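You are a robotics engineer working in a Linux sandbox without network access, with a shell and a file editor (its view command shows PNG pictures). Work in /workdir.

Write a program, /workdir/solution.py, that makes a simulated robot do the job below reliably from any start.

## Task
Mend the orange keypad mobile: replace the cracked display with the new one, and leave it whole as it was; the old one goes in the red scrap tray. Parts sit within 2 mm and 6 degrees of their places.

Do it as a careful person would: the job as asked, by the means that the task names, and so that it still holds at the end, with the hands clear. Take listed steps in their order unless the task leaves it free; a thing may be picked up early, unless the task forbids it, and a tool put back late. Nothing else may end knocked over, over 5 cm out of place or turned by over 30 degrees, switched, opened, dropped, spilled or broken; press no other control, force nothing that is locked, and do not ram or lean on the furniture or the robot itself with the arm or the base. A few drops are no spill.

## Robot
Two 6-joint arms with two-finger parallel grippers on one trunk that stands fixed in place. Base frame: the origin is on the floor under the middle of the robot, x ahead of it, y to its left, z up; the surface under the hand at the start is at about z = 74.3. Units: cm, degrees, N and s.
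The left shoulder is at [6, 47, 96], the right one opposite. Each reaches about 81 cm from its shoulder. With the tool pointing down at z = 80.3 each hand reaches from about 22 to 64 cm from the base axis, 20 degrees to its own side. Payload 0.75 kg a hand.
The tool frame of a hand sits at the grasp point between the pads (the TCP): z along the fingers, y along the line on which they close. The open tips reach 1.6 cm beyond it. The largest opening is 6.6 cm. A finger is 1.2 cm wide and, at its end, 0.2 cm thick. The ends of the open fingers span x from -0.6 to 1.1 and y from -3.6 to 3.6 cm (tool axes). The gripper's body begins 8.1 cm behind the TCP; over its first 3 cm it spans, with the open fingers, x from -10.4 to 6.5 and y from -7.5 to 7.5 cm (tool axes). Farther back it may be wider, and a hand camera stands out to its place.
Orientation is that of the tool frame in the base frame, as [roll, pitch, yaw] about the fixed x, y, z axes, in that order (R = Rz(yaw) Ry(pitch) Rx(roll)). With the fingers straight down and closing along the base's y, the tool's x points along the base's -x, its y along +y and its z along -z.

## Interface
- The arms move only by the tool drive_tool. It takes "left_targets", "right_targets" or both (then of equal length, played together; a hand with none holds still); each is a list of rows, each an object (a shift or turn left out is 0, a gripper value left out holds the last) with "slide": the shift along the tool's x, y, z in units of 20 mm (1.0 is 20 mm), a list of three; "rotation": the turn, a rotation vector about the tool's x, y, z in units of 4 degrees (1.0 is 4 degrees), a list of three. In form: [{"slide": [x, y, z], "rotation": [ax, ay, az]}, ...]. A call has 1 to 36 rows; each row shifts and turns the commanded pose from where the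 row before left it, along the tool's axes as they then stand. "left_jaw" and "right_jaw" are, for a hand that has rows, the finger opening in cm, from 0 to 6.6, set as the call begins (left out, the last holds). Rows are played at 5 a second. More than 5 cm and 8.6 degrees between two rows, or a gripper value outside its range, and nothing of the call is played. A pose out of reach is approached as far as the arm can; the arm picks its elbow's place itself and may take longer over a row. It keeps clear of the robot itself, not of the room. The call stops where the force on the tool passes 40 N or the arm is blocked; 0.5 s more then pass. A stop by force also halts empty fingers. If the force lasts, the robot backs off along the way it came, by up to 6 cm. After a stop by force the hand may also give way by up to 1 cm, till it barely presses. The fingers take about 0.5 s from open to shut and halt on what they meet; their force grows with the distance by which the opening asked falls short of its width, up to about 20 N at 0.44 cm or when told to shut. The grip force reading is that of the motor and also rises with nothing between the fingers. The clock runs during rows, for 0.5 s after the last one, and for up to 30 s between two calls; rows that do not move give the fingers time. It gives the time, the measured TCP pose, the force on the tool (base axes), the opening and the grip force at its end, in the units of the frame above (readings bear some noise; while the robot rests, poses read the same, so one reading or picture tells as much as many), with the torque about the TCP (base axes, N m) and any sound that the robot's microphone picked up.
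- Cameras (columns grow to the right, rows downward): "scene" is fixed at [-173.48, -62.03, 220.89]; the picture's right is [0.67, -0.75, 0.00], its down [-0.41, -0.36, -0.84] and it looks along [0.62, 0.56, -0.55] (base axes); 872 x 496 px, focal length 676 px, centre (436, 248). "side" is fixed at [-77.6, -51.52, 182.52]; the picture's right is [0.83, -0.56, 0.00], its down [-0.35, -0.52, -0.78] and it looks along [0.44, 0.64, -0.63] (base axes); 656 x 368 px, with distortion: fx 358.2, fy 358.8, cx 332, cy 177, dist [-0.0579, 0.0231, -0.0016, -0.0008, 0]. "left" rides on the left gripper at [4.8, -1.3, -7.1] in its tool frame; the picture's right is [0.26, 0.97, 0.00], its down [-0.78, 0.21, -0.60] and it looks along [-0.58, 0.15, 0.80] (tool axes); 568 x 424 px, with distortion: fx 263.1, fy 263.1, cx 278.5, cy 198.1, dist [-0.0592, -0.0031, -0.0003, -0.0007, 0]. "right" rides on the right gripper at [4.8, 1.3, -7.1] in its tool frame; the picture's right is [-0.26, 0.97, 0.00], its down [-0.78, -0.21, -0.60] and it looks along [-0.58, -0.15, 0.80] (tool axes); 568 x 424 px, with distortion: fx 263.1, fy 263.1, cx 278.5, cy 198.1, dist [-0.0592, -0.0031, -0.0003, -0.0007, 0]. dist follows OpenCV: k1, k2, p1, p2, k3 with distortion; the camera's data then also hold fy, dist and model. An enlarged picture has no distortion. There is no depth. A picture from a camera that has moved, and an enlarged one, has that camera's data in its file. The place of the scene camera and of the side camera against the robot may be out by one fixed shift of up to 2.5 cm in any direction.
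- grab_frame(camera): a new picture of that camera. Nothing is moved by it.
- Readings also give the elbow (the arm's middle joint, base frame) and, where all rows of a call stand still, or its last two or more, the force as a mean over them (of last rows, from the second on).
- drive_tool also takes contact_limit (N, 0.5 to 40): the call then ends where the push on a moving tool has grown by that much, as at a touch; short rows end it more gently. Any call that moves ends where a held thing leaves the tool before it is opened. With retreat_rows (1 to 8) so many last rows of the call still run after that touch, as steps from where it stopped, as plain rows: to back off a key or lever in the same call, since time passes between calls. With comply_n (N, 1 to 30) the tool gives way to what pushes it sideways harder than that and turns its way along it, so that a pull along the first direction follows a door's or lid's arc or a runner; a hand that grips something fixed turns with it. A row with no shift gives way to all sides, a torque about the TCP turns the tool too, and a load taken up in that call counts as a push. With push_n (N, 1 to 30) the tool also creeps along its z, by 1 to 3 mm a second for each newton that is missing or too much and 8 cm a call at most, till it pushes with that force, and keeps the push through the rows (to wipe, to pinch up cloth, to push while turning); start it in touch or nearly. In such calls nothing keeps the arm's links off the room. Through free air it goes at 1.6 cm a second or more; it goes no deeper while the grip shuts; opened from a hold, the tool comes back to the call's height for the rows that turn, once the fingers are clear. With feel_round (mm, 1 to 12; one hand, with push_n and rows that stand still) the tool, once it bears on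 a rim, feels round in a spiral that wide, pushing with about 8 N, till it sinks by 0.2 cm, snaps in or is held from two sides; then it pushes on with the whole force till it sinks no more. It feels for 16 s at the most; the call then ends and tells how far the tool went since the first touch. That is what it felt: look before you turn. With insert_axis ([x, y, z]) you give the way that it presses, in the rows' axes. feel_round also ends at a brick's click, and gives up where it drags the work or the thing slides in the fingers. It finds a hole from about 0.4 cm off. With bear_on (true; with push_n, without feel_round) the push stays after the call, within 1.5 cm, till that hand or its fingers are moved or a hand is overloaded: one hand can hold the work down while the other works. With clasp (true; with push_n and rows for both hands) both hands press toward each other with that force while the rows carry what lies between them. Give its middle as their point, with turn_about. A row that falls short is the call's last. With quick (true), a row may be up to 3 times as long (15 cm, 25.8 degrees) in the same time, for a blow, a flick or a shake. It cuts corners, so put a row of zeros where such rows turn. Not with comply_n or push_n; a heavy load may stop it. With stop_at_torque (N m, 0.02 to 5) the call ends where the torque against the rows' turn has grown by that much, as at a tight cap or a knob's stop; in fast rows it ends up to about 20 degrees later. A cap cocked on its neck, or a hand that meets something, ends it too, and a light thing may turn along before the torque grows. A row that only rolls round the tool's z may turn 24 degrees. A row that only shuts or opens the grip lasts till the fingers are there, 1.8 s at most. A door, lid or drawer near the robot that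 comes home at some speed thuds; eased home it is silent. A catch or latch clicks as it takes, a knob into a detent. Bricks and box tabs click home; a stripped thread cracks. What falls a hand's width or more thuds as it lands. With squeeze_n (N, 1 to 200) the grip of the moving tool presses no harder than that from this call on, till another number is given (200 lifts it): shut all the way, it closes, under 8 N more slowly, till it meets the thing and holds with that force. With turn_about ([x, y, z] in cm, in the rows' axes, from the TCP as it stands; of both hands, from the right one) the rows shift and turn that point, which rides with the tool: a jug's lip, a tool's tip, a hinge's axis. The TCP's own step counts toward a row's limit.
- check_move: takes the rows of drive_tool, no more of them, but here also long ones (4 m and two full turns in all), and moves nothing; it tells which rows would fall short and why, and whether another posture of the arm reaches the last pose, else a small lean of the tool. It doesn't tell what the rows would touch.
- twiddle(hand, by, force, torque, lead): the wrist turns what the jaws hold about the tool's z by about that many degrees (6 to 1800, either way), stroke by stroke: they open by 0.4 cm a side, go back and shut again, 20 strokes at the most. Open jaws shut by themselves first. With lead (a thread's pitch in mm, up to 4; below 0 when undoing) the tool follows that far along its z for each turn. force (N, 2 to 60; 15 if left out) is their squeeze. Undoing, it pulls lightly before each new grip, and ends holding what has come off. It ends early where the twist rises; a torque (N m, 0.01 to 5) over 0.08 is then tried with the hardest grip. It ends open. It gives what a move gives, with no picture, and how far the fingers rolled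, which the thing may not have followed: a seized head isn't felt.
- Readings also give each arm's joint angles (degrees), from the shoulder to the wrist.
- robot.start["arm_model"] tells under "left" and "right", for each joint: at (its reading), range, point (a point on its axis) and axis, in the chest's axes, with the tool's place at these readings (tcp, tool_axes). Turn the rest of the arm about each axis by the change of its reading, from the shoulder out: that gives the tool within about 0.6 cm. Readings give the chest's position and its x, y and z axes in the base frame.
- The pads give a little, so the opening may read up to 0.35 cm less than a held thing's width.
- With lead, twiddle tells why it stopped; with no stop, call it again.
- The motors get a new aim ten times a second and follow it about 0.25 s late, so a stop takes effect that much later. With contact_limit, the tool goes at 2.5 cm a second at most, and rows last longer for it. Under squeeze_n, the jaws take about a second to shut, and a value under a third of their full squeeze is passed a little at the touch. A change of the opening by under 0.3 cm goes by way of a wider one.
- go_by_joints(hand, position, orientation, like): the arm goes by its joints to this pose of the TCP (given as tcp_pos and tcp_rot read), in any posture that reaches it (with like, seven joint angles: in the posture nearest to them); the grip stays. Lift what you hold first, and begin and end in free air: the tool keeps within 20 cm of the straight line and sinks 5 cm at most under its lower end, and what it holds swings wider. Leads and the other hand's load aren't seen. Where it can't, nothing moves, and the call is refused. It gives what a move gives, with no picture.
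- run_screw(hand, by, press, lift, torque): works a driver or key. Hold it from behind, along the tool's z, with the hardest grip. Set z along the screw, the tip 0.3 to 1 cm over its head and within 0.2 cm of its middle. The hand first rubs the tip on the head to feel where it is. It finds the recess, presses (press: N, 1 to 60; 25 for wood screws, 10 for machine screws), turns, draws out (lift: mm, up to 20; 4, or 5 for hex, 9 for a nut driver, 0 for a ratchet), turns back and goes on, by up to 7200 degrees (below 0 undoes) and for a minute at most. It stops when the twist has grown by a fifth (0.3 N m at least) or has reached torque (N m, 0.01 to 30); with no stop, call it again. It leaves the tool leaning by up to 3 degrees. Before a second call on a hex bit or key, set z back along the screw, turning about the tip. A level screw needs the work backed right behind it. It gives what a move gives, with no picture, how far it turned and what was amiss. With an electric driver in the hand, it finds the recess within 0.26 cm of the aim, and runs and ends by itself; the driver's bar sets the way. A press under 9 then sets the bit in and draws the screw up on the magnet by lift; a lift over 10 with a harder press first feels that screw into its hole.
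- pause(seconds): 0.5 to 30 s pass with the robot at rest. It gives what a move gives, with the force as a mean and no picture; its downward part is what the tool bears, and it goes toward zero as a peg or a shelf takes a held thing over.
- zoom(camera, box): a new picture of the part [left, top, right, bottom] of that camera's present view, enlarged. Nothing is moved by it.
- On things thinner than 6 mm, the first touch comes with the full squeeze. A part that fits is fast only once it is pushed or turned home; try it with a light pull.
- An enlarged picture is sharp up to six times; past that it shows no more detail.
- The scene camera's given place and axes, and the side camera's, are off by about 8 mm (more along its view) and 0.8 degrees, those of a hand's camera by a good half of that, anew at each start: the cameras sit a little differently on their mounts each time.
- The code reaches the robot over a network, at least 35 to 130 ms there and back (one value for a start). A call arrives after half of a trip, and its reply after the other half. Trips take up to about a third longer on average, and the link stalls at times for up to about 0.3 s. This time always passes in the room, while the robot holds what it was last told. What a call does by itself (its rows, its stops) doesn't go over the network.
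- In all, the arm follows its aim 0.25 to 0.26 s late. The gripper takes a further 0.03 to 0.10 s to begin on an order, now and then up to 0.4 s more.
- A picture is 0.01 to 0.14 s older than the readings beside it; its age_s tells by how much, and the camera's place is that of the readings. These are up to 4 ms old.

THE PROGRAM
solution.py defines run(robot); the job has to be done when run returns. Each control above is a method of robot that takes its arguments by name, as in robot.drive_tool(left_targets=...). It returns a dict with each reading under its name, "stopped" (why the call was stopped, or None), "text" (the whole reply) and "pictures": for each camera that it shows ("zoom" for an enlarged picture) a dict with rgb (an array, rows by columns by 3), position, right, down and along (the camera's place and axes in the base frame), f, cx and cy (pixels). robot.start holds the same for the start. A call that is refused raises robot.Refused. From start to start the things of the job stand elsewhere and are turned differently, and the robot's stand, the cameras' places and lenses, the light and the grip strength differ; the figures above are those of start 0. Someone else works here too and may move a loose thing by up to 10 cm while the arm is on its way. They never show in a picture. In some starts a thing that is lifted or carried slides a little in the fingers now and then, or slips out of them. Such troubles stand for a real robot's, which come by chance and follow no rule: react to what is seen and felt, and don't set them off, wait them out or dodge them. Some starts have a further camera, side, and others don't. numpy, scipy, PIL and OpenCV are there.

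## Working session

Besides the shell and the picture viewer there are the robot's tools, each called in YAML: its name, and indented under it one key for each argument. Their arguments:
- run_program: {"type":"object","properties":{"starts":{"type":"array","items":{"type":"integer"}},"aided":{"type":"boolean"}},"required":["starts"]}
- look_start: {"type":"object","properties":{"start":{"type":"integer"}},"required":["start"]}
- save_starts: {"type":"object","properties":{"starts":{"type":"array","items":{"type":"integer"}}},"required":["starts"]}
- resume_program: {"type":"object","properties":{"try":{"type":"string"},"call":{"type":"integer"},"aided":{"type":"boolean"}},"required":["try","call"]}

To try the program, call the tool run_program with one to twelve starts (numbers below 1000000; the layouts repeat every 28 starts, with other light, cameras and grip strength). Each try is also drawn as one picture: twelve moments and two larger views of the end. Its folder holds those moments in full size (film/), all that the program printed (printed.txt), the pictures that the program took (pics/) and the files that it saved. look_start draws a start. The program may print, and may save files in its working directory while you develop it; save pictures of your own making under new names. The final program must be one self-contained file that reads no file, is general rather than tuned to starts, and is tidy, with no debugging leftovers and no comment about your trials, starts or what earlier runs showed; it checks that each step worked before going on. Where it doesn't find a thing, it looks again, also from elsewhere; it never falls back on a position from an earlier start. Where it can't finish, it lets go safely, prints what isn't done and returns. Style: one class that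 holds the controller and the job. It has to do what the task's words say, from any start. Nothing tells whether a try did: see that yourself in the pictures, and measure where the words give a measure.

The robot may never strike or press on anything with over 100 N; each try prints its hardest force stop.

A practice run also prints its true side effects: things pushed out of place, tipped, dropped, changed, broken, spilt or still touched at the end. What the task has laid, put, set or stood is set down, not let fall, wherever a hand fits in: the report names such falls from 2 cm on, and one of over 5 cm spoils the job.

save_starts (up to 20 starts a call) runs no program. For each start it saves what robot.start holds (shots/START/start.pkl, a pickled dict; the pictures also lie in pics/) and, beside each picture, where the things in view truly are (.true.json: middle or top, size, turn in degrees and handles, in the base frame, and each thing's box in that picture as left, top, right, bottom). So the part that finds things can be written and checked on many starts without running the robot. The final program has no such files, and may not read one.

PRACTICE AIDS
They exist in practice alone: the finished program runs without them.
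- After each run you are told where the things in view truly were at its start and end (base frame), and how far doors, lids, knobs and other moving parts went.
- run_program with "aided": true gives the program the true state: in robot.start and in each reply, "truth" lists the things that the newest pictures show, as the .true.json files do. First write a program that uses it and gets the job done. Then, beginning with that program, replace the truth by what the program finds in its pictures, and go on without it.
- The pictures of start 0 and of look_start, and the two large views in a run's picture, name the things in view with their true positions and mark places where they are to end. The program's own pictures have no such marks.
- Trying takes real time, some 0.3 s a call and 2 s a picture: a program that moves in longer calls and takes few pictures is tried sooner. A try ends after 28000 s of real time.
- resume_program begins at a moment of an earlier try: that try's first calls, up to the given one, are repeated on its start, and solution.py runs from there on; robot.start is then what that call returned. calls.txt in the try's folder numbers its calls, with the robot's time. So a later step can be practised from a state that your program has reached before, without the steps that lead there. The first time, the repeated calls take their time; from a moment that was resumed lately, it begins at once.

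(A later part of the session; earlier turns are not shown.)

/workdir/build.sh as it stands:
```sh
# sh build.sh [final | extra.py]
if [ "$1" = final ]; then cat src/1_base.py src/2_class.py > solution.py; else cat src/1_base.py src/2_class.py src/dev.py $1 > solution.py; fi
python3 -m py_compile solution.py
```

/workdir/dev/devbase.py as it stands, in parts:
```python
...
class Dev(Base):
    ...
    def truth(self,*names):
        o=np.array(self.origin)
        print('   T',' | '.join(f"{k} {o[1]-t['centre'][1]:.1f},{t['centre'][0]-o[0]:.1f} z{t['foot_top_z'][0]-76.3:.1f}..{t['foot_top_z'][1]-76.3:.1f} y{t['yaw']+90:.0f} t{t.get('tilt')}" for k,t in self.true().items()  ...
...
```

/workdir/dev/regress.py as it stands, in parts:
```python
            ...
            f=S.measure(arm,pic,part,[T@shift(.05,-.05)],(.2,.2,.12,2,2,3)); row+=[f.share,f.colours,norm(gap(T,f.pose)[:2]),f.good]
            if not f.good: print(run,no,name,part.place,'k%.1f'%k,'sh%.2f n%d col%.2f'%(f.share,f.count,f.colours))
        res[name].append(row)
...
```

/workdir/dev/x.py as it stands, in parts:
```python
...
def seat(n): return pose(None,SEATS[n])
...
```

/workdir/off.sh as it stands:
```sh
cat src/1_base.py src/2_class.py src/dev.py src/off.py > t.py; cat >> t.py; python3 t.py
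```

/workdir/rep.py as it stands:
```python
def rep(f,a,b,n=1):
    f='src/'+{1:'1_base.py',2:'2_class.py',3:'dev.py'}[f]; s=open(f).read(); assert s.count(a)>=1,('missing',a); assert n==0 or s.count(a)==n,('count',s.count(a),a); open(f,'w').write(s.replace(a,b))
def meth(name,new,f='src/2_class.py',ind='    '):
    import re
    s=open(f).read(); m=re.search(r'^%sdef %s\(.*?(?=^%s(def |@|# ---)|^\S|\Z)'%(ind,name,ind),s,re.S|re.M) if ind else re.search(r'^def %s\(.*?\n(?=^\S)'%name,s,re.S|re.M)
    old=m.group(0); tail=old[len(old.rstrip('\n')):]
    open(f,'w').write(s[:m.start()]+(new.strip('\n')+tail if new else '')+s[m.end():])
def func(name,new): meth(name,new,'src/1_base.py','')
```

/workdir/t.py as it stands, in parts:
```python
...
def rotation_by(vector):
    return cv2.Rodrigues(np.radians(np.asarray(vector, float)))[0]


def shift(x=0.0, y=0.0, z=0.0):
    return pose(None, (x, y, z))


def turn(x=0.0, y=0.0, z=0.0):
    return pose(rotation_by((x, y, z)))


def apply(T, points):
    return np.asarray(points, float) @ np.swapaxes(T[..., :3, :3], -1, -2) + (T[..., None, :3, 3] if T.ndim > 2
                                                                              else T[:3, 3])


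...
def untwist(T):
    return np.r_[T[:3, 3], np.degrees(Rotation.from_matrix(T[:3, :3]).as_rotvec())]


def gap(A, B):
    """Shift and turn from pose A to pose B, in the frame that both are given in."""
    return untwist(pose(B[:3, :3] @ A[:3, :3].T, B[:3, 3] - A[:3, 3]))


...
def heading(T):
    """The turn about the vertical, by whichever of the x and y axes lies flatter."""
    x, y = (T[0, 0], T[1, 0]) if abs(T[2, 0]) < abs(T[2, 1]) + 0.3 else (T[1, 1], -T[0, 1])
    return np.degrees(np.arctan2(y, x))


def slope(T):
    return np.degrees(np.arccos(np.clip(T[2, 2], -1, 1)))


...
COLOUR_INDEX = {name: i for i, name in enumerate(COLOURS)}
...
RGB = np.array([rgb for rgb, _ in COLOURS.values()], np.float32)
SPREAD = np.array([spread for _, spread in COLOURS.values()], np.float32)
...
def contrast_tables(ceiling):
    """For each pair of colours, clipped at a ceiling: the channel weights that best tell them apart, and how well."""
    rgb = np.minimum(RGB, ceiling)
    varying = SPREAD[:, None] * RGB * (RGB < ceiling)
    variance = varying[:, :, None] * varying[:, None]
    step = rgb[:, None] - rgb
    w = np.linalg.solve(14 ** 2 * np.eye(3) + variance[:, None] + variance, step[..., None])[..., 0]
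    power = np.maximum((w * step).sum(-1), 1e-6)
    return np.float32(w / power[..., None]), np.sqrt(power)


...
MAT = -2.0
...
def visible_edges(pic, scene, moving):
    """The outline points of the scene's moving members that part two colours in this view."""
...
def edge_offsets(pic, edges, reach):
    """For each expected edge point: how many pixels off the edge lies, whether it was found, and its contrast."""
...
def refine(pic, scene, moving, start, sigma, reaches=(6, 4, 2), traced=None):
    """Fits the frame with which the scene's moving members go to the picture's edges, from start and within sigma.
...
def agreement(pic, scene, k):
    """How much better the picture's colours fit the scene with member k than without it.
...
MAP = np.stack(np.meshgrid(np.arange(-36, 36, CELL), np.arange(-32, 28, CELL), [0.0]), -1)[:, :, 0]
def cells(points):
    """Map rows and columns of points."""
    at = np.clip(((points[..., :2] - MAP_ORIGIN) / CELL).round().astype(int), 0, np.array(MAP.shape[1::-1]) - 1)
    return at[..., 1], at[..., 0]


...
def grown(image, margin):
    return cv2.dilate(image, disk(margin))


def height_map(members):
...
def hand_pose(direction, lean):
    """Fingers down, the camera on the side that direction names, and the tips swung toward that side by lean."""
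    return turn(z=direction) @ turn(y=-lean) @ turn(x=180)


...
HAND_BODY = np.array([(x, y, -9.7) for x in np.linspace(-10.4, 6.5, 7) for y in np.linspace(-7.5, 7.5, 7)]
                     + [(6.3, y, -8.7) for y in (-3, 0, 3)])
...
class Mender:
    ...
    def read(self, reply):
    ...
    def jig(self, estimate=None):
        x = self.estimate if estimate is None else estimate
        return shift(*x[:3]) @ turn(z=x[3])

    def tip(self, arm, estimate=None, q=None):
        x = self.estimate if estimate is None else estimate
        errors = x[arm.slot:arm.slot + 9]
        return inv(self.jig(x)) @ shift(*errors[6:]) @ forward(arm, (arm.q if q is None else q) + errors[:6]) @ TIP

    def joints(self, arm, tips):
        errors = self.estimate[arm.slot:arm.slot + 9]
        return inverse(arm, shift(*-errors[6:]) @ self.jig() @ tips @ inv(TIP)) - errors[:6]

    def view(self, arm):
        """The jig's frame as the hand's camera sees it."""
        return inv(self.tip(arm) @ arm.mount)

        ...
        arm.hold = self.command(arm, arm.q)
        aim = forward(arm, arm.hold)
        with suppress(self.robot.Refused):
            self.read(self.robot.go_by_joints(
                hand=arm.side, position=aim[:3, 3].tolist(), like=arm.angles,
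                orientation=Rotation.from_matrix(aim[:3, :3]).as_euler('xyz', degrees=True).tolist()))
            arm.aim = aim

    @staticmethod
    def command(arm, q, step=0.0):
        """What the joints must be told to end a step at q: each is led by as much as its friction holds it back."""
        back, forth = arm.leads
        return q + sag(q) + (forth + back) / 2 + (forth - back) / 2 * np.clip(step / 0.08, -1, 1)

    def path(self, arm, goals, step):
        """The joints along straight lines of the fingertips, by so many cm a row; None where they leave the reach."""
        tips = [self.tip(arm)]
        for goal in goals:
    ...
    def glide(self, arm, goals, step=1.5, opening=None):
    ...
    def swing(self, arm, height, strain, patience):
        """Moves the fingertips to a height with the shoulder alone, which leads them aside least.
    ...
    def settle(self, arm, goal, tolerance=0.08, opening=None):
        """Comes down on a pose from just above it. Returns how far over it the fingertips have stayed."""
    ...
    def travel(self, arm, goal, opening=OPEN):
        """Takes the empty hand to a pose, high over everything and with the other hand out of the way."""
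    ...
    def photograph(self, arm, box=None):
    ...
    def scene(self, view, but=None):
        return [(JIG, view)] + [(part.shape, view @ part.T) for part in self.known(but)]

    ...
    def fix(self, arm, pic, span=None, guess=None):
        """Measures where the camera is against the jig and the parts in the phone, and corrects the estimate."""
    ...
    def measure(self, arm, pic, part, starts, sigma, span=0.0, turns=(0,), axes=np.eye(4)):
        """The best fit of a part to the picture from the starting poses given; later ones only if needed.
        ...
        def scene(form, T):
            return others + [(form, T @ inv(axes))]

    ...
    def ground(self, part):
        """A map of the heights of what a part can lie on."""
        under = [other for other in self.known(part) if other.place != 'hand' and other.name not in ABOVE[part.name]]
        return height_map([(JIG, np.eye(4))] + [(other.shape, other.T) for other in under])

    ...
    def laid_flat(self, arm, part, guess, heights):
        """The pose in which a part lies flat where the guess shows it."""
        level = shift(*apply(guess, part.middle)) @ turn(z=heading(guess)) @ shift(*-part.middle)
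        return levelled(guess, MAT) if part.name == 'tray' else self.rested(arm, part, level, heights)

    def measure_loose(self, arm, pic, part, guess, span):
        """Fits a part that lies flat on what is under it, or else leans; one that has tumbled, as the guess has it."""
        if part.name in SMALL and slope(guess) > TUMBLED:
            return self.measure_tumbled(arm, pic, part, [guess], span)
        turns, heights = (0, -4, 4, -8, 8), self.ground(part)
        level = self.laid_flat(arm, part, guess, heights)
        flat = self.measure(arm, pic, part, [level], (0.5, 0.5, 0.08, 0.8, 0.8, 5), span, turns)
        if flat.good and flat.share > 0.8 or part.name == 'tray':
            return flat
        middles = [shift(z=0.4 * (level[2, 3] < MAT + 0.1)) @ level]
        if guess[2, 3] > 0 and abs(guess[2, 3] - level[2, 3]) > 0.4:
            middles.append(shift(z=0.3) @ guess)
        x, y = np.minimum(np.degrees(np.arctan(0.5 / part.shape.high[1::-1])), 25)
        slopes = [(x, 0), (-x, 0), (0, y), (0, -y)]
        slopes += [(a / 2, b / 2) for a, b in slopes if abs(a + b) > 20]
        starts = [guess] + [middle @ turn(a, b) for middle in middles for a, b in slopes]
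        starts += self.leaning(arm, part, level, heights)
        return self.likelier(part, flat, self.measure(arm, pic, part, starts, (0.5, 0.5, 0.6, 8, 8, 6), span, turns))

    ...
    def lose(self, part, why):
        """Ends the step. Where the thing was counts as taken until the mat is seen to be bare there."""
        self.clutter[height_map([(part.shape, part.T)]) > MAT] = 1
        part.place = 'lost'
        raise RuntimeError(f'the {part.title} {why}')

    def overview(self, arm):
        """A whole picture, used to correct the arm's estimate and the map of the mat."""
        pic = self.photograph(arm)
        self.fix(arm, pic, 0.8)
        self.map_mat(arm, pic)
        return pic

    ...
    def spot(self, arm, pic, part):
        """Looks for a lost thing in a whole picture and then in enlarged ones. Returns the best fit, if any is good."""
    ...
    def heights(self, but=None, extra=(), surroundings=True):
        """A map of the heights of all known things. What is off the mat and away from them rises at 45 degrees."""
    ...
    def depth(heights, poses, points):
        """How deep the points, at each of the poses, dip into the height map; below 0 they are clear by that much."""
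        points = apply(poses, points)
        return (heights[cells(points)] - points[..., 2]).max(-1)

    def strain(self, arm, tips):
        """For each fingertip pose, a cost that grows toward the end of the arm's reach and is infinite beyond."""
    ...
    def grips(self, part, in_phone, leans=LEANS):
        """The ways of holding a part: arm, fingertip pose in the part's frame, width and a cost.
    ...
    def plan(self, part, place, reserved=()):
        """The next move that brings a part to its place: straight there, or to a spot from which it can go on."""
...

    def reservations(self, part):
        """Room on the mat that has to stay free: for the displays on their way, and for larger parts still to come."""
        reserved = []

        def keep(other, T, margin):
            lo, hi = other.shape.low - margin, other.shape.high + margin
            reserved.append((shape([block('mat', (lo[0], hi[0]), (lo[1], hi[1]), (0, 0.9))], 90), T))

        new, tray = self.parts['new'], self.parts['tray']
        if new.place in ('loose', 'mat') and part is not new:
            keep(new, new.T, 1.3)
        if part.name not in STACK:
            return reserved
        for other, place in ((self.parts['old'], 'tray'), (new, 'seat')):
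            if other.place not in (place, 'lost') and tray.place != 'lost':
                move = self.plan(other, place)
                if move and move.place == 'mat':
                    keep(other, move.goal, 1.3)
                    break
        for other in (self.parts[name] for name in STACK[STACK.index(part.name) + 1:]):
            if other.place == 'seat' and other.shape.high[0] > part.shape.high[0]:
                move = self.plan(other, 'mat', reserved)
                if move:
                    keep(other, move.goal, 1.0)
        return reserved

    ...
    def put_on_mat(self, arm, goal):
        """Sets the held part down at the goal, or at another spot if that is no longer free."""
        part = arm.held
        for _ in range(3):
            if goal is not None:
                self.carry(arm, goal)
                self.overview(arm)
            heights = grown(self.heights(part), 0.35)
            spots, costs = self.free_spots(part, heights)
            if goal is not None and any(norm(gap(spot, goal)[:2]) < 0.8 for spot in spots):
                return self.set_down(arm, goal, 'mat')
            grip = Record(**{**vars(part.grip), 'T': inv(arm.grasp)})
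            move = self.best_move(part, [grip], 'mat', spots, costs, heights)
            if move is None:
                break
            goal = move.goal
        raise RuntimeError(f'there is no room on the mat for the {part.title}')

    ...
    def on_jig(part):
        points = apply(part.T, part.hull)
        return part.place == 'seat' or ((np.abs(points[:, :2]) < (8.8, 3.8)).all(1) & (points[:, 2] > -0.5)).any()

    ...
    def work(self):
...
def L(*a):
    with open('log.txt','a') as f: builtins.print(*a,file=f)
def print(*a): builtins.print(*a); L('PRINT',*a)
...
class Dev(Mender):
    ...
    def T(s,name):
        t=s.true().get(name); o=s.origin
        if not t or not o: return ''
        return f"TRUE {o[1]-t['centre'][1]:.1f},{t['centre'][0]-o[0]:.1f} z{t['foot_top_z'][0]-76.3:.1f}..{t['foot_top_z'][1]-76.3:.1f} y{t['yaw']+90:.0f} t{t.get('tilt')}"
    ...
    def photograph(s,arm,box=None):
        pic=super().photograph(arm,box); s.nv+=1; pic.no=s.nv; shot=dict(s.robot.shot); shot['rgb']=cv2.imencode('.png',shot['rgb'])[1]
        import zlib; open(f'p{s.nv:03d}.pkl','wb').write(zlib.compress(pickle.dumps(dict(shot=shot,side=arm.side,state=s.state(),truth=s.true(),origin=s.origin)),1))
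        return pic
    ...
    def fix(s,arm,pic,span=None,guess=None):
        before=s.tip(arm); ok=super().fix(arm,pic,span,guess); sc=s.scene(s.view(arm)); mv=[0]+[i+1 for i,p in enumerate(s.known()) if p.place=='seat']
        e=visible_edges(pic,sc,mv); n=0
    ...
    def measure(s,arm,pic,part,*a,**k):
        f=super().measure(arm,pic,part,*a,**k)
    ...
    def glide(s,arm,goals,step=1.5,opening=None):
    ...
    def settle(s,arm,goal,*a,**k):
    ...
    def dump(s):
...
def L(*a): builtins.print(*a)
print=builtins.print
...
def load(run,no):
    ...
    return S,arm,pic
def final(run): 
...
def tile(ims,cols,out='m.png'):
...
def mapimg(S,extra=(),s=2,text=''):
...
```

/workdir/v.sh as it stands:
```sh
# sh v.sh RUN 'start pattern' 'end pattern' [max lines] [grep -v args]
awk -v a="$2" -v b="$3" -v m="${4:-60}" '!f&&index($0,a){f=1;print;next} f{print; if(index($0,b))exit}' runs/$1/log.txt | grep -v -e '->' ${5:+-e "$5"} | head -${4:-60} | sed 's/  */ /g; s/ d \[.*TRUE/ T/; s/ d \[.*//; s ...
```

View /workdir/m.png

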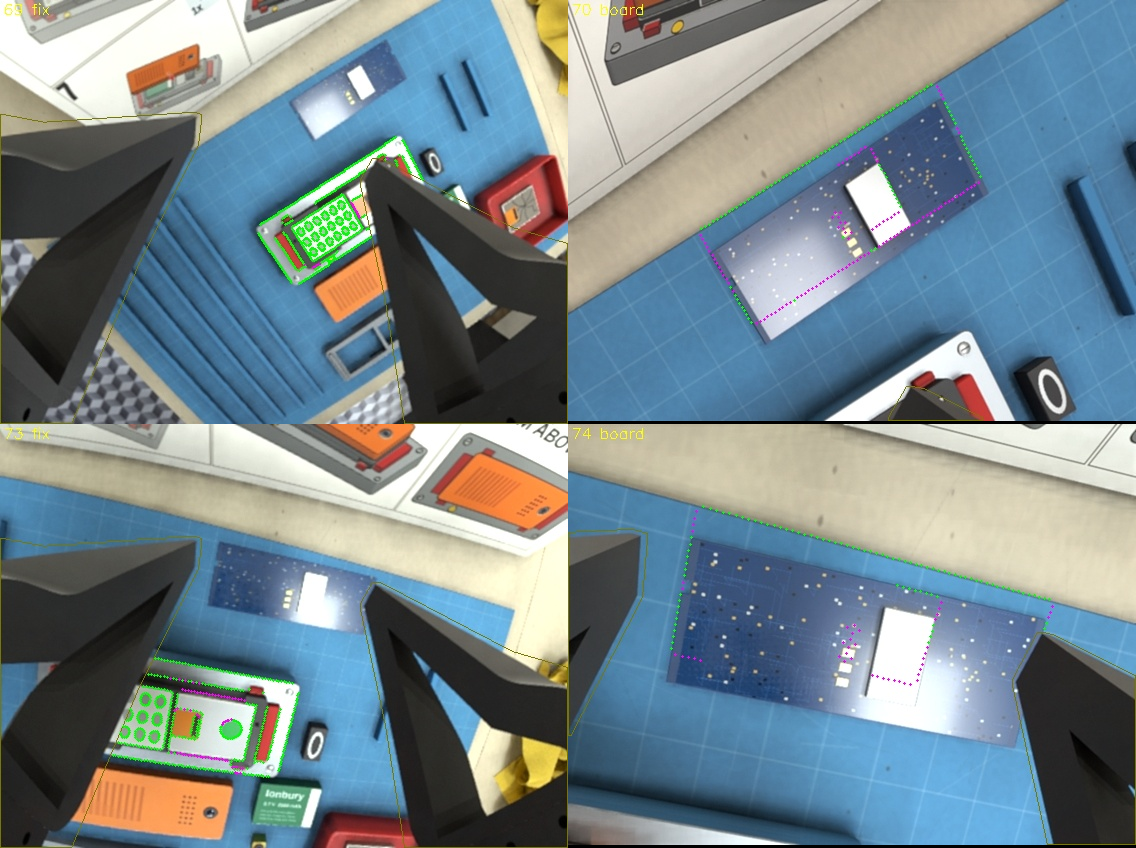

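```bash
cd /workdir && sh off.sh <<'E'
import re,collections
C=collections.Counter(); far=collections.Counter()
for d in sorted(glob.glob('runs/03[458]*'))+sorted(glob.glob('runs/042*')):
    log=open(d+'/log.txt').read(); j=[float(x) for x in re.findall(r'-?\d+\.\d*',log.split('jig')[-1])]
    out=[]
    for m in re.finditer(r'== pick (\w+) from seat.*?let go \[\s*(\S+)\s+(\S+)',log,re.S):
        if float(m[3])>2 and m[1]!='old': out.append(f'{m[1]}({float(m[2]):.0f},{float(m[3]):.0f})')
    print(d[5:],round(j[0]),round(j[1]),*out)
S,arm,pic=load('042_start202',74); print(arm.shoulder,arm.links)
part=S.parts['board']; part.T=shift(7.2,10.3,-2)@turn(z=2); part.place='loose'; H=grown(S.heights(part),0)
for g in S.grips(part,False,(25,30,38,-25,-38,-48)):
    tips=(part.T@g.T)[None]; q=S.joints(g.arm,tips)[0]; q2=S.joints(g.arm,shift(z=3.5)@tips)[0]
    if q[2]>5: print(g.arm.side,g.turn,round(heading(g.T)),round(np.degrees(np.arcsin(g.T[2,0]))),q.round(0),q2[1:3].round(0),S.strain(g.arm,tips),S.depth(H,tips,HAND_BODY))
ims=[mapimg(final(r)[0],text=r) for r in ('042_start196','042_start201','042_start202','038_start22')]
tile(ims,2)
E
```

```text
034_start11 45 -1 battery(-9,8) camera(11,3) frame(8,9)
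034_start2 45 4 frame(-4,9)
034_start6 45 9 frame(-1,8)
034_start7 45 3 frame(-5,9)
035_start10 45 4 camera(11,3) frame(-4,9)
035_start12 45 4 camera(9,6) frame(-4,9)
035_start13 45 -1 speaker(9,7) camera(4,6) board(-6,8)
035_start14 44 4 speaker(11,3) frame(-4,8)
035_start15 45 -1 camera(5,6) board(-6,8)
035_start17 45 9 frame(-1,8)
035_start8 46 4 camera(11,4) frame(-4,9)
035_start9 45 4 camera(9,6) frame(-4,9)
038_start18 45 4 board(-5,9)
038_start19 45 -1 battery(-9,8)
038_start20 44 0 board(-6,8)
038_start21 51 -6
038_start22 50 -6 board(14,10)
038_start23 44 14 board(1,9)
038_start24 45 -6 board(-1,8)
038_start25 45 4 board(-5,8)
038_start26 45 -6 board(4,10)
038_start27 46 4 board(-6,8)
042_start196 45 4 camera(9,6) board(-5,8)
042_start197 45 4 board(-5,8)
042_start198 45 4 board(-6,9)
042_start199 45 14 board(1,8)
042_start200 45 4 board(9,8)
042_start201 50 9 board(-6,8)
042_start202 45 9 board(-2,8)
042_start203 45 3 board(-5,8)
[ 6.02 46.99 96.01] [30.58 30.   19.97]
left 0 180 38 [ -33.   83.   22.  -38.   58. -110.] [79. 23.] [inf] [2.17]
right 0 -180 -38 [ 34.  91.   6.  35.  65. -67.] [86. 10.] [inf] [0.73]
right 0 -180 -48 [ 32.  85.  23.  51.  56. -83.] [81. 26.] [inf] [2.64]
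right 0 0 38 [ 34.  91.   6.  35.  65. 113.] [86. 10.] [inf] [3.13]
left 0 0 -38 [-33.  83.  22. -38.  58.  70.] [79. 23.] [inf] [-0.15]
left 0 0 -48 [-31.  81.  33. -55.  52.  87.] [76. 35.] [inf] [1.93]
left 90 -90 38 [-51.  84.  21.  35.  59. 111.] [80. 22.] [inf] [-0.48]
right 90 -90 38 [  52.   83.   23.  -37.   54. -112.] [79. 24.] [inf] [-0.48]
left 90 90 -38 [-51.  84.  21.  35.  59. -69.] [80. 22.] [inf] [-0.48]
right 90 90 -38 [ 52.  83.  23. -37.  54.  68.] [79. 24.] [inf] [-0.48]
left 90 90 -48 [-54.  81.  32.  52.  53. -85.] [77. 34.] [inf] [1.29]
right 90 90 -48 [ 55.  80.  34. -55.  47.  86.] [76. 36.] [inf] [1.29]
```

View /workdir/m.png

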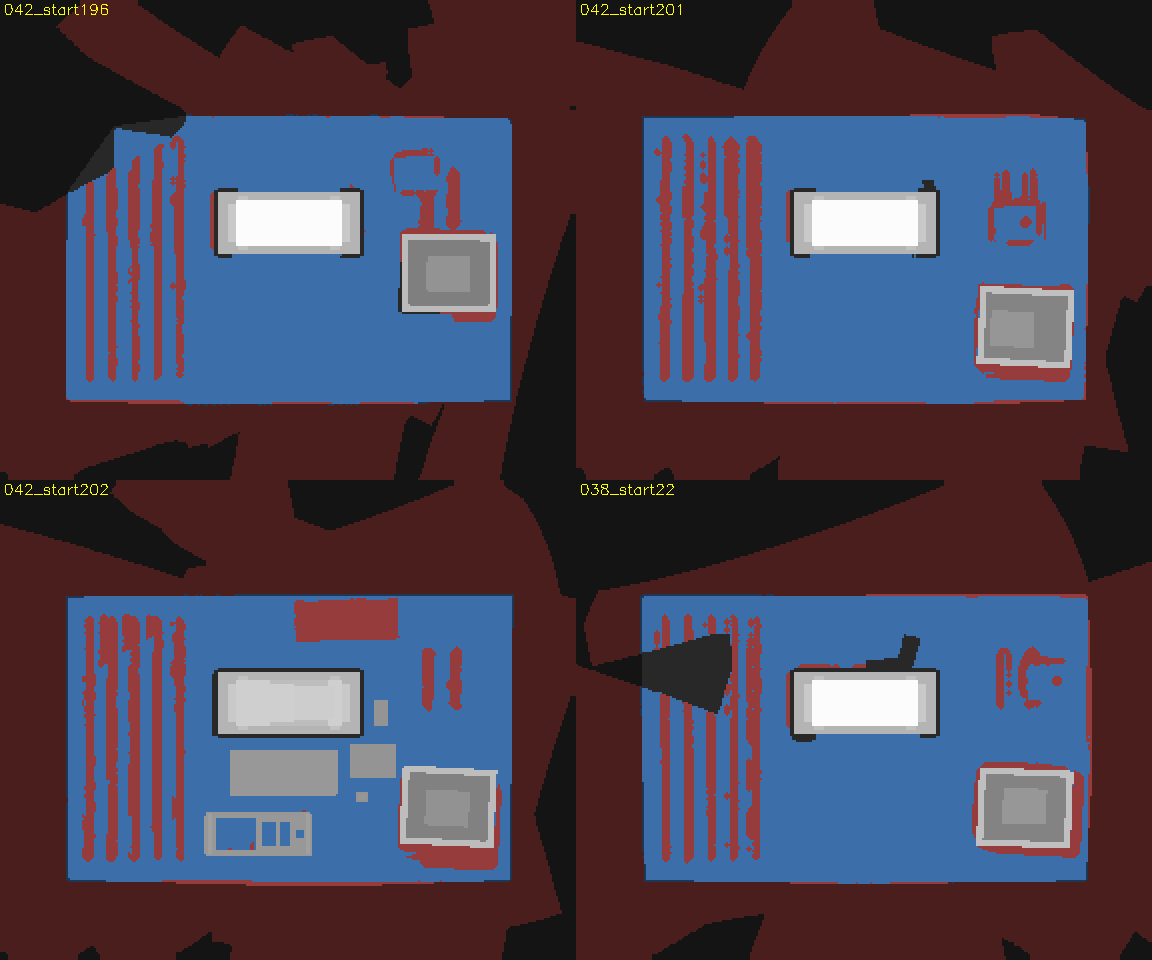

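```bash
cd /workdir && sh off.sh <<'E'
for w,c in ((67,68),(69,70),(73,74)):
    S,arm,pic=load('042_start202',w); part=S.parts['board']; S.fix(arm,pic,.8); zoom=load('042_start202',c)[2]; got=[]
    S.close_up=lambda *a,**k:zoom
    orig=S.all_fits
    def all_fits(arm,pic,part,guess): got.append(guess); return orig(arm,pic,part,guess)
    S.all_fits=all_fits; S.spot(arm,pic,part); g=got[0]; print(w,[untwist(x).round(1) for x in got])
    level=S.laid_flat(arm,part,g,S.ground(part))
    for a in (0,180):
      for span in (1.2,.6,.3,0):
        f=S.measure(arm,zoom,part,[level@turn(z=a)],(0.5, 0.5, 0.08, 0.8, 0.8, 5),span,(0,-4,4,-8,8)); print('  ',a,span,'sh%.2f n%d col%.2f'%(f.share,f.count,f.colours),untwist(f.pose))
    for y in (10.3,11.15):
        sc=S.scene(S.view(arm),but=part); sc=sc+[(part.shape,S.view(arm)@shift(7.2,y,-2)@turn(z=2 if y<11 else 0))]
        f=refine(zoom,sc,[len(sc)-1],sc[-1][1],(0.5, 0.5, 0.08, 0.8, 0.8, 5)); sc[-1]=(part.shape,f.T); e=visible_edges(zoom,sc,[len(sc)-1]); r,found,st=edge_offsets(zoom,e,2); P=apply(inv(f.T),e.X)
        print('   y',y,'sh%.2f'%f.share,'far',np.percentile(st[P[:,1]>2.3],[10,50,90]),'near',np.percentile(st[P[:,1]<-2.3],[10,50,90]) if (P[:,1]<-2.3).any() else '',agreement(zoom,sc,len(sc)-1)[0])
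E
```

```text
67 [array([  7.2,  10.2,  -2. ,   0. ,   0. , 180. ])]
   0 1.2 sh0.33 n63 col0.37 [   7.2    11.19   -1.99   -0.02   -0.03 -179.96]
   0 0.6 sh0.47 n94 col0.63 [   7.19   10.34   -1.98    0.01   -0.09 -178.59]
   0 0.3 sh0.48 n96 col0.61 [   6.98   10.34   -1.99    0.04    0.16 -178.67]
   0 0 sh0.56 n111 col0.63 [   7.2    10.35   -1.95    1.18    0.24 -178.48]
   180 1.2 sh0.42 n79 col0.35 [ 7.23 11.19 -1.95 -0.18 -0.38  0.02]
   180 0.6 sh0.51 n102 col0.62 [ 6.98 10.34 -1.99  0.11 -0.02  1.35]
   180 0.3 sh0.51 n102 col0.62 [ 6.98 10.34 -1.99  0.11 -0.02  1.35]
   180 0 sh0.53 n106 col0.64 [ 7.24 10.34 -1.92  0.14 -0.14  1.4 ]
   y 10.3 sh0.54 far [0.17 0.25 0.36] near [-1.38 -0.38  0.49] 0.6398547887802124
   y 11.15 sh0.42 far [1.13 1.21 1.37] near [-0.04  0.    0.11] 0.354386568069458
69 [array([ 7. , 10.2, -2. ,  0. ,  0. ,  0. ]), array([  5.5,  10. ,   0.4,   0. ,   0. , 180. ]), array([10.8, 14.2, -2. ,  0. ,  0. , 90. ])]
   0 1.2 sh0.48 n102 col0.41 [ 7.19 11.16 -1.97 -0.11 -0.35  0.07]
   0 0.6 sh0.60 n126 col0.70 [ 7.17 10.33 -1.95  0.02 -0.55  1.4 ]
   0 0.3 sh0.59 n125 col0.70 [ 7.17 10.33 -1.95  0.02 -0.55  1.4 ]
   0 0 sh0.58 n123 col0.70 [ 7.17 10.33 -1.95  0.01 -0.54  1.39]
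   180 1.2 sh0.43 n91 col0.37 [   7.16   11.16   -1.99    0.59   -0.07 -179.93]
   180 0.6 sh0.16 n34 col0.47 [  7.21  10.88  -2.     0.01   0.02 176.13]
   180 0.3 sh0.51 n107 col0.65 [   7.17   10.34   -1.99    1.15   -0.03 -178.64]
   180 0 sh0.51 n107 col0.65 [   7.17   10.34   -1.99    1.15   -0.03 -178.64]
   y 10.3 sh0.60 far [-0.44  0.27  0.45] near [-1.6  -0.55  0.44] 0.701774537563324
   y 11.15 sh0.48 far [1.17 1.28 1.45] near [-1.03 -0.    0.19] 0.4118100106716156
73 [array([ 7.2, 10.2, -2. ,  0. ,  0. ,  0. ])]
   0 1.2 sh0.44 n86 col0.47 [ 7.24 11.18 -1.97 -0.01  0.1  -0.04]
   0 0.6 sh0.61 n118 col0.79 [ 7.21 10.35 -1.97  0.07 -0.27  1.53]
   0 0.3 sh0.61 n118 col0.79 [ 7.21 10.35 -1.97  0.06 -0.29  1.52]
   0 0 sh0.61 n118 col0.79 [ 7.21 10.35 -1.97  0.06 -0.29  1.52]
   180 1.2 sh0.36 n75 col0.39 [  7.23  11.19  -1.98   0.05  -0.04 179.95]
   180 0.6 sh0.53 n111 col0.69 [   7.21   10.35   -1.98    0.21    0.05 -178.45]
   180 0.3 sh0.49 n105 col0.64 [   6.99   10.35   -1.99    0.1    -0.02 -178.43]
   180 0 sh0.53 n111 col0.69 [   7.21   10.35   -1.98    0.24    0.04 -178.45]
   y 10.3 sh0.61 far [0.27 0.39 0.47] near [-2.11 -0.33  0.8 ] 0.7876451015472412
   y 11.15 sh0.43 far [1.22 1.35 1.51] near [-0.19 -0.01  0.19] 0.4675852358341217
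```

```bash
cd /workdir && cat > dev/boardfit.py <<'E'
import re
def tables(glare):
    def contrast_tables(ceiling):
        rgb = np.minimum(RGB, ceiling)
        varying = SPREAD[:, None] * RGB * (RGB < ceiling)
        variance = varying[:, :, None] * varying[:, None]
        step = rgb[:, None] - rgb
        V=14 ** 2 * np.eye(3) + variance[:, None] + variance
        a,b=COLOUR_INDEX['navy'],COLOUR_INDEX['mat']
        w = np.linalg.solve(V, step[..., None])[..., 0]
        power = np.maximum((w * step).sum(-1), 1e-6); w=np.float32(w / power[..., None])
        if glare is not None:
            g=np.array(glare); w[a,b]=g/(g@step[a,b]); w[b,a]=-w[a,b]
        return w, np.sqrt(power)
    return contrast_tables
cases=[('042_start202',n) for n in (68,70,74)]
for d in sorted(glob.glob('runs/03[458]*'))+sorted(glob.glob('runs/042*')):
    log=open(d+'/log.txt').read()
    for m in re.finditer(r'p(\d+) see board .*z-2.0',log):
        if (d[5:],int(m[1])) not in cases and not (d.endswith('202') and int(m[1])>64): cases.append((d[5:],int(m[1])))
print(len(cases),tables(None)(np.full(3,250))[0][COLOUR_INDEX['navy'],0]*100)
rng=np.random.default_rng(0); R={}
for run,no in cases:
    S,arm,pic=load(run,no); part=S.parts['board']; t=pic.truth['board']; o=pic.origin
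    if pic.f[0]<300: S.fix(arm,pic,.8)
    T=shift(o[1]-t['centre'][1],t['centre'][0]-o[0],-2)@turn(z=t['yaw']+90); guess=T@shift(*rng.normal(0,.25,2))@turn(z=rng.normal(0,2))
    for name,g in VARIANTS:
        pic.contrast,pic.quality=tables(g)(pic.ceiling)
        f,f2=(S.measure(arm,pic,part,[guess@turn(z=a)],(0.5, 0.5, 0.08, 0.8, 0.8, 5),1.2,(0,-4,4,-8,8)) for a in (0,180))
        R.setdefault(name,[]).append((f.share,norm(gap(T,f.pose)[:2]),abs(gap(T,f.pose)[5]),slope(f.pose),f.score-f2.score))
for name,r in R.items():
    r=np.array(r); print(name,'share',np.percentile(r[:,0],[0,10,50]),'err',np.percentile(r[:,1],[50,90,100]),'yaw',np.percentile(r[:,2],[90,100]),'tilt',np.percentile(r[:,3],[90,100]),'margin',np.percentile(r[:,4],[0,10,50]),r[:3,0],r[:3,1])
E
(echo "VARIANTS=[('now',None),('violet',(.5,-1,.5)),('v2',(.7,-1,.3)),('v3',(1,-1,0)),('v4',(.6,-1,.35))]"; cat dev/boardfit.py) | sh off.sh
```

```text
71 [-0.91 -2.16  1.03]
now share [0.44 0.74 0.88] err [0.09 0.49 0.92] yaw [0.63 2.04] tilt [0.69 0.9 ] margin [-0.02  0.26  0.4 ] [0.46 0.49 0.44] [0.92 0.86 0.89]
violet share [0.81 0.85 0.96] err [0.07 0.47 0.58] yaw [0.56 0.65] tilt [0.44 0.57] margin [0.14 0.22 0.3 ] [0.92 0.93 0.85] [0.03 0.02 0.04]
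v2 share [0.83 0.91 0.97] err [0.07 0.47 0.59] yaw [0.57 0.89] tilt [0.47 0.8 ] margin [0.13 0.25 0.3 ] [0.91 0.93 0.84] [0.03 0.02 0.04]
v3 share [0.79 0.9  0.96] err [0.07 0.47 0.59] yaw [0.55 0.89] tilt [0.47 0.72] margin [0.12 0.25 0.29] [0.91 0.93 0.84] [0.03 0.02 0.05]
v4 share [0.83 0.89 0.96] err [0.07 0.47 0.59] yaw [0.56 0.66] tilt [0.45 0.53] margin [0.11 0.23 0.3 ] [0.89 0.93 0.84] [0.02 0.01 0.04]
```

```bash
cd /workdir && python3 - <<'E'
from rep import *
rep(1,"""    return np.float32(w / power[..., None]), np.sqrt(power)
""","""    w /= power[..., None]
    # Glare adds white to the main board, so that only its hue tells it from the mat.
    navy, mat, hue = COLOUR_INDEX['navy'], COLOUR_INDEX['mat'], np.array([0.7, -1, 0.3])
    w[navy, mat], w[mat, navy] = hue / (hue @ step[navy, mat]), hue / (hue @ step[mat, navy])
    return np.float32(w), np.sqrt(power)
""")
rep(2,"""        flat = self.measure(arm, pic, part, [level], (0.5, 0.5, 0.08, 0.8, 0.8, 5), span, turns)
        if flat.good and flat.share > 0.8 or part.name == 'tray':
            return flat
""","""        sigma = (0.5, 0.5, 0.08, 0.8, 0.8, 5)
        flat = self.measure(arm, pic, part, [level], sigma, span, turns)
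        if not (flat.good and flat.share > 0.8):
            # The search may have caught a stronger edge beside the part's own.
            flat = max(flat, self.measure(arm, pic, part, [level], sigma), key=lambda fit: fit.score)
        if flat.good and flat.share > 0.8 or part.name == 'tray':
            return flat
""")
rep(2,"""    @staticmethod
    def landmarks(part):""","""    def draw_nearer(self, part):
        \"\"\"Sets the shut fingers on a part that no grip gets at, and slides it toward the arm.\"\"\"
        pull = self.plan_pull(part)
        if pull:
            arm = pull.arm
            self.travel(arm, shift(z=2.5) @ pull.tip, 0.5)
            self.overview(arm)
            self.settle(arm, pull.tip, 0.2)
            self.swing(arm, pull.tip[2, 3] - 0.4, 0.1, 2)
            pressed = shift(z=-0.6) @ self.tip(arm)
            self.glide(arm, [shift(*0.1 * pull.way) @ pressed, shift(*pull.way) @ pressed], 0.3)
            self.rise(arm, 2)
            part.T = shift(*pull.way) @ part.T

    @staticmethod
    def landmarks(part):""")
rep(2,"""    def reservations(self, part):""","""    def plan_pull(self, part):
        \"\"\"Where fingers that lean far out can bear on a part's top, and a free way along which to slide it nearer.\"\"\"
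        heights, own = grown(self.heights(part), 0.35), height_map([(part.shape, part.T)])
        flat = (own > MAT) & (grown(own, 0.6) + grown(-own, 0.6) < 0.15)
        if not flat.any():
            return None
        spots = np.array([shift(x, y, z) for (x, y, _), z in zip(MAP[flat], own[flat])])
        best = None
        for arm in self.arms:
            toward = apply(inv(self.jig()), arm.shoulder) - part.T[:3, 3]
            bearing = np.degrees(np.arctan2(toward[1], toward[0]))
            for lean, aside in product((-40, -30, -15, 15, 30), (0, 25, -25, 50, -50, 75, -75)):
                way = rotation_by((0, 0, bearing + aside)) @ (4, 0, 0)
                there = shift(*way) @ part.T
                if self.depth(heights, there, part.hull) > 0.2 or self.off_mat[cells(there[:3, 3])]:
                    continue
                hand = shift(z=0.5 * np.sin(np.radians(abs(lean)))) @ hand_pose(bearing + 180 * (lean > 0), lean)
                cost = sum(self.cost(Record(arm=arm, T=hand), shift(*share * way) @ spots, heights, True) for share in (0, 1))
                # Drawn at a point beside its middle, the part turns.
                lever = spots[:, :3, 3] - part.T[:3, 3]
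                cost += abs(aside) / 25 + 0.4 * norm(np.cross(lever, way), axis=1) + 0.3 * norm(lever, axis=1)
                if cost.min() < (best.cost if best else np.inf):
                    best = Record(arm=arm, tip=spots[cost.argmin()] @ hand, way=way, cost=cost.min())
        return best

    def reservations(self, part):""")
rep(2,"""            if move is None:
                self.lose(part, 'cannot be taken as it seems to lie')""","""            if move is None:
                if slope(part.T) < 10 and not self.on_jig(part):
                    self.draw_nearer(part)
                self.lose(part, 'cannot be taken as it seems to lie')""")
E
cat > src/x_pull.py <<'E'

class Pull(Dev):
    done=set()
    def draw_nearer(s,part):
        p=s.plan_pull(part); L('  PULL',part.name,untwist(part.T),p and (p.arm.side,p.tip[:3,3],round(180-slope(p.tip)),p.way,p.cost))
        super().draw_nearer(part)
        if p: s.photograph(p.arm); L('  PULLED',part.name,untwist(part.T),s.T(part.name))
    def rise(s,arm,by,step=.5): L('   F',s.robot.last[arm.side+'_force'],s.tip(arm)[:3,3]); super().rise(arm,by,step)
    def bring(s,part,place):
        if place=='seat' and part.name not in s.done:
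            s.done.add(part.name); s.draw_nearer(part); s.lose(part,'was pulled')
        super().bring(part,place)
def run(robot):
    S=Pull(robot)
    try: S.work()
    except Exception: print(traceback.format_exc())
    finally: S.dump()
E
sh build.sh; sh off.sh <<'E'
S,arm,pic=load('042_start202',74); part=S.parts['board']; part.T=shift(7.2,10.3,-2)@turn(z=2); part.place='loose'
for i in range(4):
    t=time.time(); p=S.plan_pull(part); print(p and (p.arm.side,p.tip[:3,3],180-slope(p.tip),p.way,p.cost),time.time()-t); part.T=shift(*p.way)@part.T; m=S.plan(part,'seat'); print(m and m.cost)
    if m: break
E
sh build.sh src/x_pull.py
```

```text
('right', array([ 9.5 ,  8.  , -1.65]), np.float64(30.0), array([ 2.81, -2.84,  0.  ]), np.float64(1.1385903849029202)) 0.19944286346435547
6.497340938760115
```

run_program:
  starts: [202]
  aided: true

```text
start 202: the program ran to its end; ended at 1010 s after 880 calls; force stops 0; side effects: none; picture: runs/043_start202/film.png
truly, at the start (base frame, cm): new display middle [51.0, -4.9, 74.6], turned -113.0 degrees; front shell middle [45.0, 9.0, 76.9], turned -90.0 degrees; grey middle frame middle [45.0, 9.0, 77.3], turned -90.0 degrees; orange back cover middle [45.0, 9.0, 78.2], turned -90.0 degrees; red scrap tray top [32.0, -11.0, 74.7], turned -93.0 degrees; red scrap tray middle [32.0, -11.0, 75.5], turned -93.0 degrees; white spray pump middle [28.5, -29.3, 78.7], turned -90.0 degrees; yellow cloth middle [46.0, -32.5, 75.5]; phone repair leaflet middle [71.7, 3.3, 87.3], turned -87.0 degrees
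truly, at the end (base frame, cm): new display middle [45.0, 5.8, 76.9], turned -90.0 degrees; blue main board middle [45.0, 9.0, 77.4], turned -90.0 degrees; green phone battery middle [45.0, 11.9, 77.8], turned -90.0 degrees; black speaker box middle [45.0, 5.6, 77.8], turned -89.0 degrees; camera module middle [44.9, 3.8, 77.8], turned -90.0 degrees; front shell middle [45.0, 9.0, 76.9], turned -90.0 degrees; grey middle frame middle [45.0, 9.0, 77.3], turned -90.0 degrees; orange back cover middle [45.0, 9.0, 78.2], turned -90.0 degrees; cracked display middle [31.4, -11.2, 75.0], turned -93.0 degrees; red scrap tray top [31.4, -11.2, 74.7], turned -93.0 degrees; white spray pump middle [28.5, -29.3, 78.7], turned -90.0 degrees; yellow cloth middle [46.0, -32.5, 75.5]; red scrap tray middle [31.4, -11.2, 75.5], turned -93.0 degrees
Trying again: the new display was pulled.
Trying again: the main board was pulled.
Trying again: the middle frame was pulled.
Trying again: the camera module was pulled.
Trying again: the speaker was pulled.
Trying again: the battery was pulled.
Trying again: the back cover was pulled.
The new display is in, the phone is closed and the cracked display lies in the tray.
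```

```bash
cd /workdir && awk '/ PULL /{f=1} f{print} /was pulled/{f=0}' runs/043_start202/log.txt | grep -v -e aim -e fix | sed 's/  */ /g; s/array//g; s/np.float64//g' | cut -c1-170; python3 sm.py 043;  sh v.sh 043_start202 'pick old' 'pick new' 40 aim
```

```text
 PULL new [ 13.86 5.98 -2.01 0.12 0.2 -22.99] ('right', ([13.75, 6. , -1.33]), 15, ([ 2.74, -2.91, 0. ]), (1.0606243115788372))
 settle 6 [-0.09 0.11 0.13 -0.11 0.41 0.09]
 F [6.0, 6.6, 0.4] [16.01 3.66 -1.15]
 PULLED new [ 16.6 3.07 -2.01 0.12 0.2 -22.99] TRUE 14.0,5.4 z-2.0..-1.5 y-15 t0
PRINT Trying again: the new display was pulled.
 PULL board [-1.48 8.57 -2.05 0.03 0.28 0.13] ('left', ([-2. , 8.25, -1.79]), 15, ([-3.54, -1.86, 0. ]), (1.4108192240179955))
 settle 9 [ 0.01 0.04 0.04 0.53 -0.01 -0.01]
 F [6.3, -5.5, 0.1] [-4.95 6.52 -1.77]
 PULLED board [-5.02 6.71 -2.05 0.03 0.28 0.13] TRUE -2.1,8.1 z-2.0..-1.6 y0 t0
PRINT Trying again: the main board was pulled.
 PULL frame [ -3.84 -16.31 -2.04 -0.14 -0.02 0.15] ('left', ([ -0.25, -14. , -0.78]), 15, ([-3.31, -2.24, 0. ]), (3.1643742143325175))
 settle 6 [ 0.11 0.12 0.15 0.18 -0.11 -0.3 ]
 F [3.0, -4.2, -1.5] [ -3.3 -16.05 -1.15]
 PULLED frame [ -7.15 -18.55 -2.04 -0.14 -0.02 0.15] TRUE -4.6,-16.8 z-2.0..-0.6 y0 t0
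PRINT Trying again: the middle frame was pulled.
 PULL camera [14.32 -4.33 -1.97 -0.67 0. 0.12] ('right', ([14.25, -4.25, -0.85]), 15, ([ 3.07, -2.57, 0. ]), (1.8892470726800417))
 settle 6 [-0.11 0.16 0.15 0.79 0.51 0.02]
 F [5.0, 4.7, -1.2] [17.11 -6.5 -1.03]
 PULLED camera [17.39 -6.9 -1.97 -0.67 0. 0.12] TRUE 14.3,-4.3 z-2.0..-1.1 y-1 t0
PRINT Trying again: the camera module was pulled.
 PULL speaker [11.05 -1.33 -2.06 0.1 -0.29 -0.37] ('right', ([11. , -1.25, -0.95]), 15, ([ 3.06, -2.57, 0. ]), (1.857595849130732))
 settle 6 [ 0.02 0.11 0.1 -0.6 0.2 0.07]
 F [4.2, 4.8, -2.7] [14.25 -3.61 -1.6 ]
 PULLED speaker [14.11 -3.9 -2.06 0.1 -0.29 -0.37] TRUE 11.9,-1.8 z-2.0..-0.5 y-3 t90
PRINT Trying again: the speaker was pulled.
 PULL battery [ 9.74 -7.94 -2.07 -0.36 0.91 0.3 ] ('right', ([ 9.75, -8. , -0.89]), 15, ([ 0.43, -3.98, 0. ]), (4.00558925677384))
 settle 7 [-0. 0. 0.16 0.24 -0.15 0.09]
 F [1.5, 5.0, -3.4] [ 10.16 -12.07 -1.49]
 PULLED battery [ 10.18 -11.92 -2.07 -0.36 0.91 0.3 ] TRUE 9.9,-8.2 z-2.0..-1.0 y0 t0
PRINT Trying again: the battery was pulled.
 PULL cover [-0.74 -8.75 -2.09 0.09 0.22 -0.06] ('left', ([-0.75, -8.75, -1.03]), 15, ([-3.1 , -2.53, 0. ]), (1.7670912987240726))
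 settle 7 [ 0.09 0.05 0.11 0.36 -0.23 -0.34]
 F [4.1, -4.9, 1.3] [ -3.34 -10.93 -0.9 ]
 PULLED cover [ -3.84 -11.29 -2.09 0.09 0.22 -0.06] TRUE -1.3,-9.3 z-2.0..-1.1 y0 t0
PRINT Trying again: the back cover was pulled.
043_start202 16 picks: old<s l15 s3 !the new display was pulled. | new<l r30 c4.6 in2 !the main board was pulled. | boar<l l15 in5 !the middle frame was pulled. | fram<l l15 in3 snap !the camera module was pulled. | came<l l15 in2 !the speaker was pulled. | spea<l r38 c3.5 | spea<m r30 in2 !the battery was pulled. | batt<l l15 in3 !the back cover was pulled. | cove<l l15 in2 snap | END t 1009.5 calls 880 pics 166 cpu 65
== pick old from seat t=227.5 left at [-.4 -. .17] dir 0 lean 15 cost .0
 p49 fix l ok 414/464 jump [.03 -.1 -.06 -.35 -.02 .06] tip [3.14 -.42 2.45]
 p49 see old ok sh0.95 n191 col0.72 [3.2 . .34 -.38 -.04 . ] T 3.2,0.0 z0.3..0.8 y0 t0
 settle 6 [.01 . .02 -.09 -.49 .16]
 shut w 4.07 tip [2.8 -.04 .4 ]
 p50 see old ok sh0.99 n174 col0.54 [3.43 .22 1.41 .61 -.4 .04] T 3.4,0.2 z1.4..2.1 y0 t1
 held w 4.07 grasp off [.01 .02 .03 .02 .58 -.02] clicks 0
 carry to [20.05 -12.89 -1.56 .07 -.1 -2.9 ]
 p51 fix l FAILED 0/0 jump [. . . . . .] tip [19.68 -13.22 1.2 ]
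 p51 see tray ok sh0.96 n52 col0.67 [19.92 -13.02 -2.19 .4 .35 -2.99] T 20.0,-13.0 z-2.0..0.4 y-3 t0
 p52 see old ok sh0.89 n156 col0.77 [19.95 -13.16 .84 -.02 .31 -3.06] T 20.0,-13.1 z0.9..1.5 y-3 t0
 settle 4 [-.05 -.06 .19 -.41 .27 -.02]
 let go [19.87 -13.08 -1.71 -.02 .61 -3.01] F5.4]
 F0.5] [19.36 -13.08 -1.51]
 p53 see old ok sh0.99 n214 col0.86 [19.86 -13.18 -1.7 -.29 .37 -2.86] T 20.0,-13.2 z-1.6..-1.1 y-3 t0
 PULL new [13.86 5.98 -2.01 .12 .2 -22.99] ('right', array([13.75, 6. , -1.33]), 15, array([2.74, -2.91, . ]), np.float6
 p54 fix r ok 130/170 jump [.63 -.19 -.11 .26 .33 .16] tip [14.52 5.6 .93]
 settle 6 [-.09 .11 .13 -.11 .41 .09]
 F0.4] [16.01 3.66 -1.15]
 PULLED new [16.6 3.07 -2.01 .12 .2 -22.99] TRUE 14.0,5.4 z-2.0..-1.5 y-15 t0
PRINT Trying again: the new display was pulled.
 F0.6] [15.91 3.75 .75]
 p56 fix r ok 101/116 jump [-.9 .17 -.09 .21 1.33 -.54] tip [13.59 4.25 7.42]
 p57 see new ok sh1.00 n172 col0.89 [14.01 5.38 -2.11 .01 .87 -15.37] T 14.0,5.4 z-2.0..-1.5 y-15 t0
== pick new from loose t=295.6 right at [-.4 -. .29] dir -0 lean 30 cost 4.6
```

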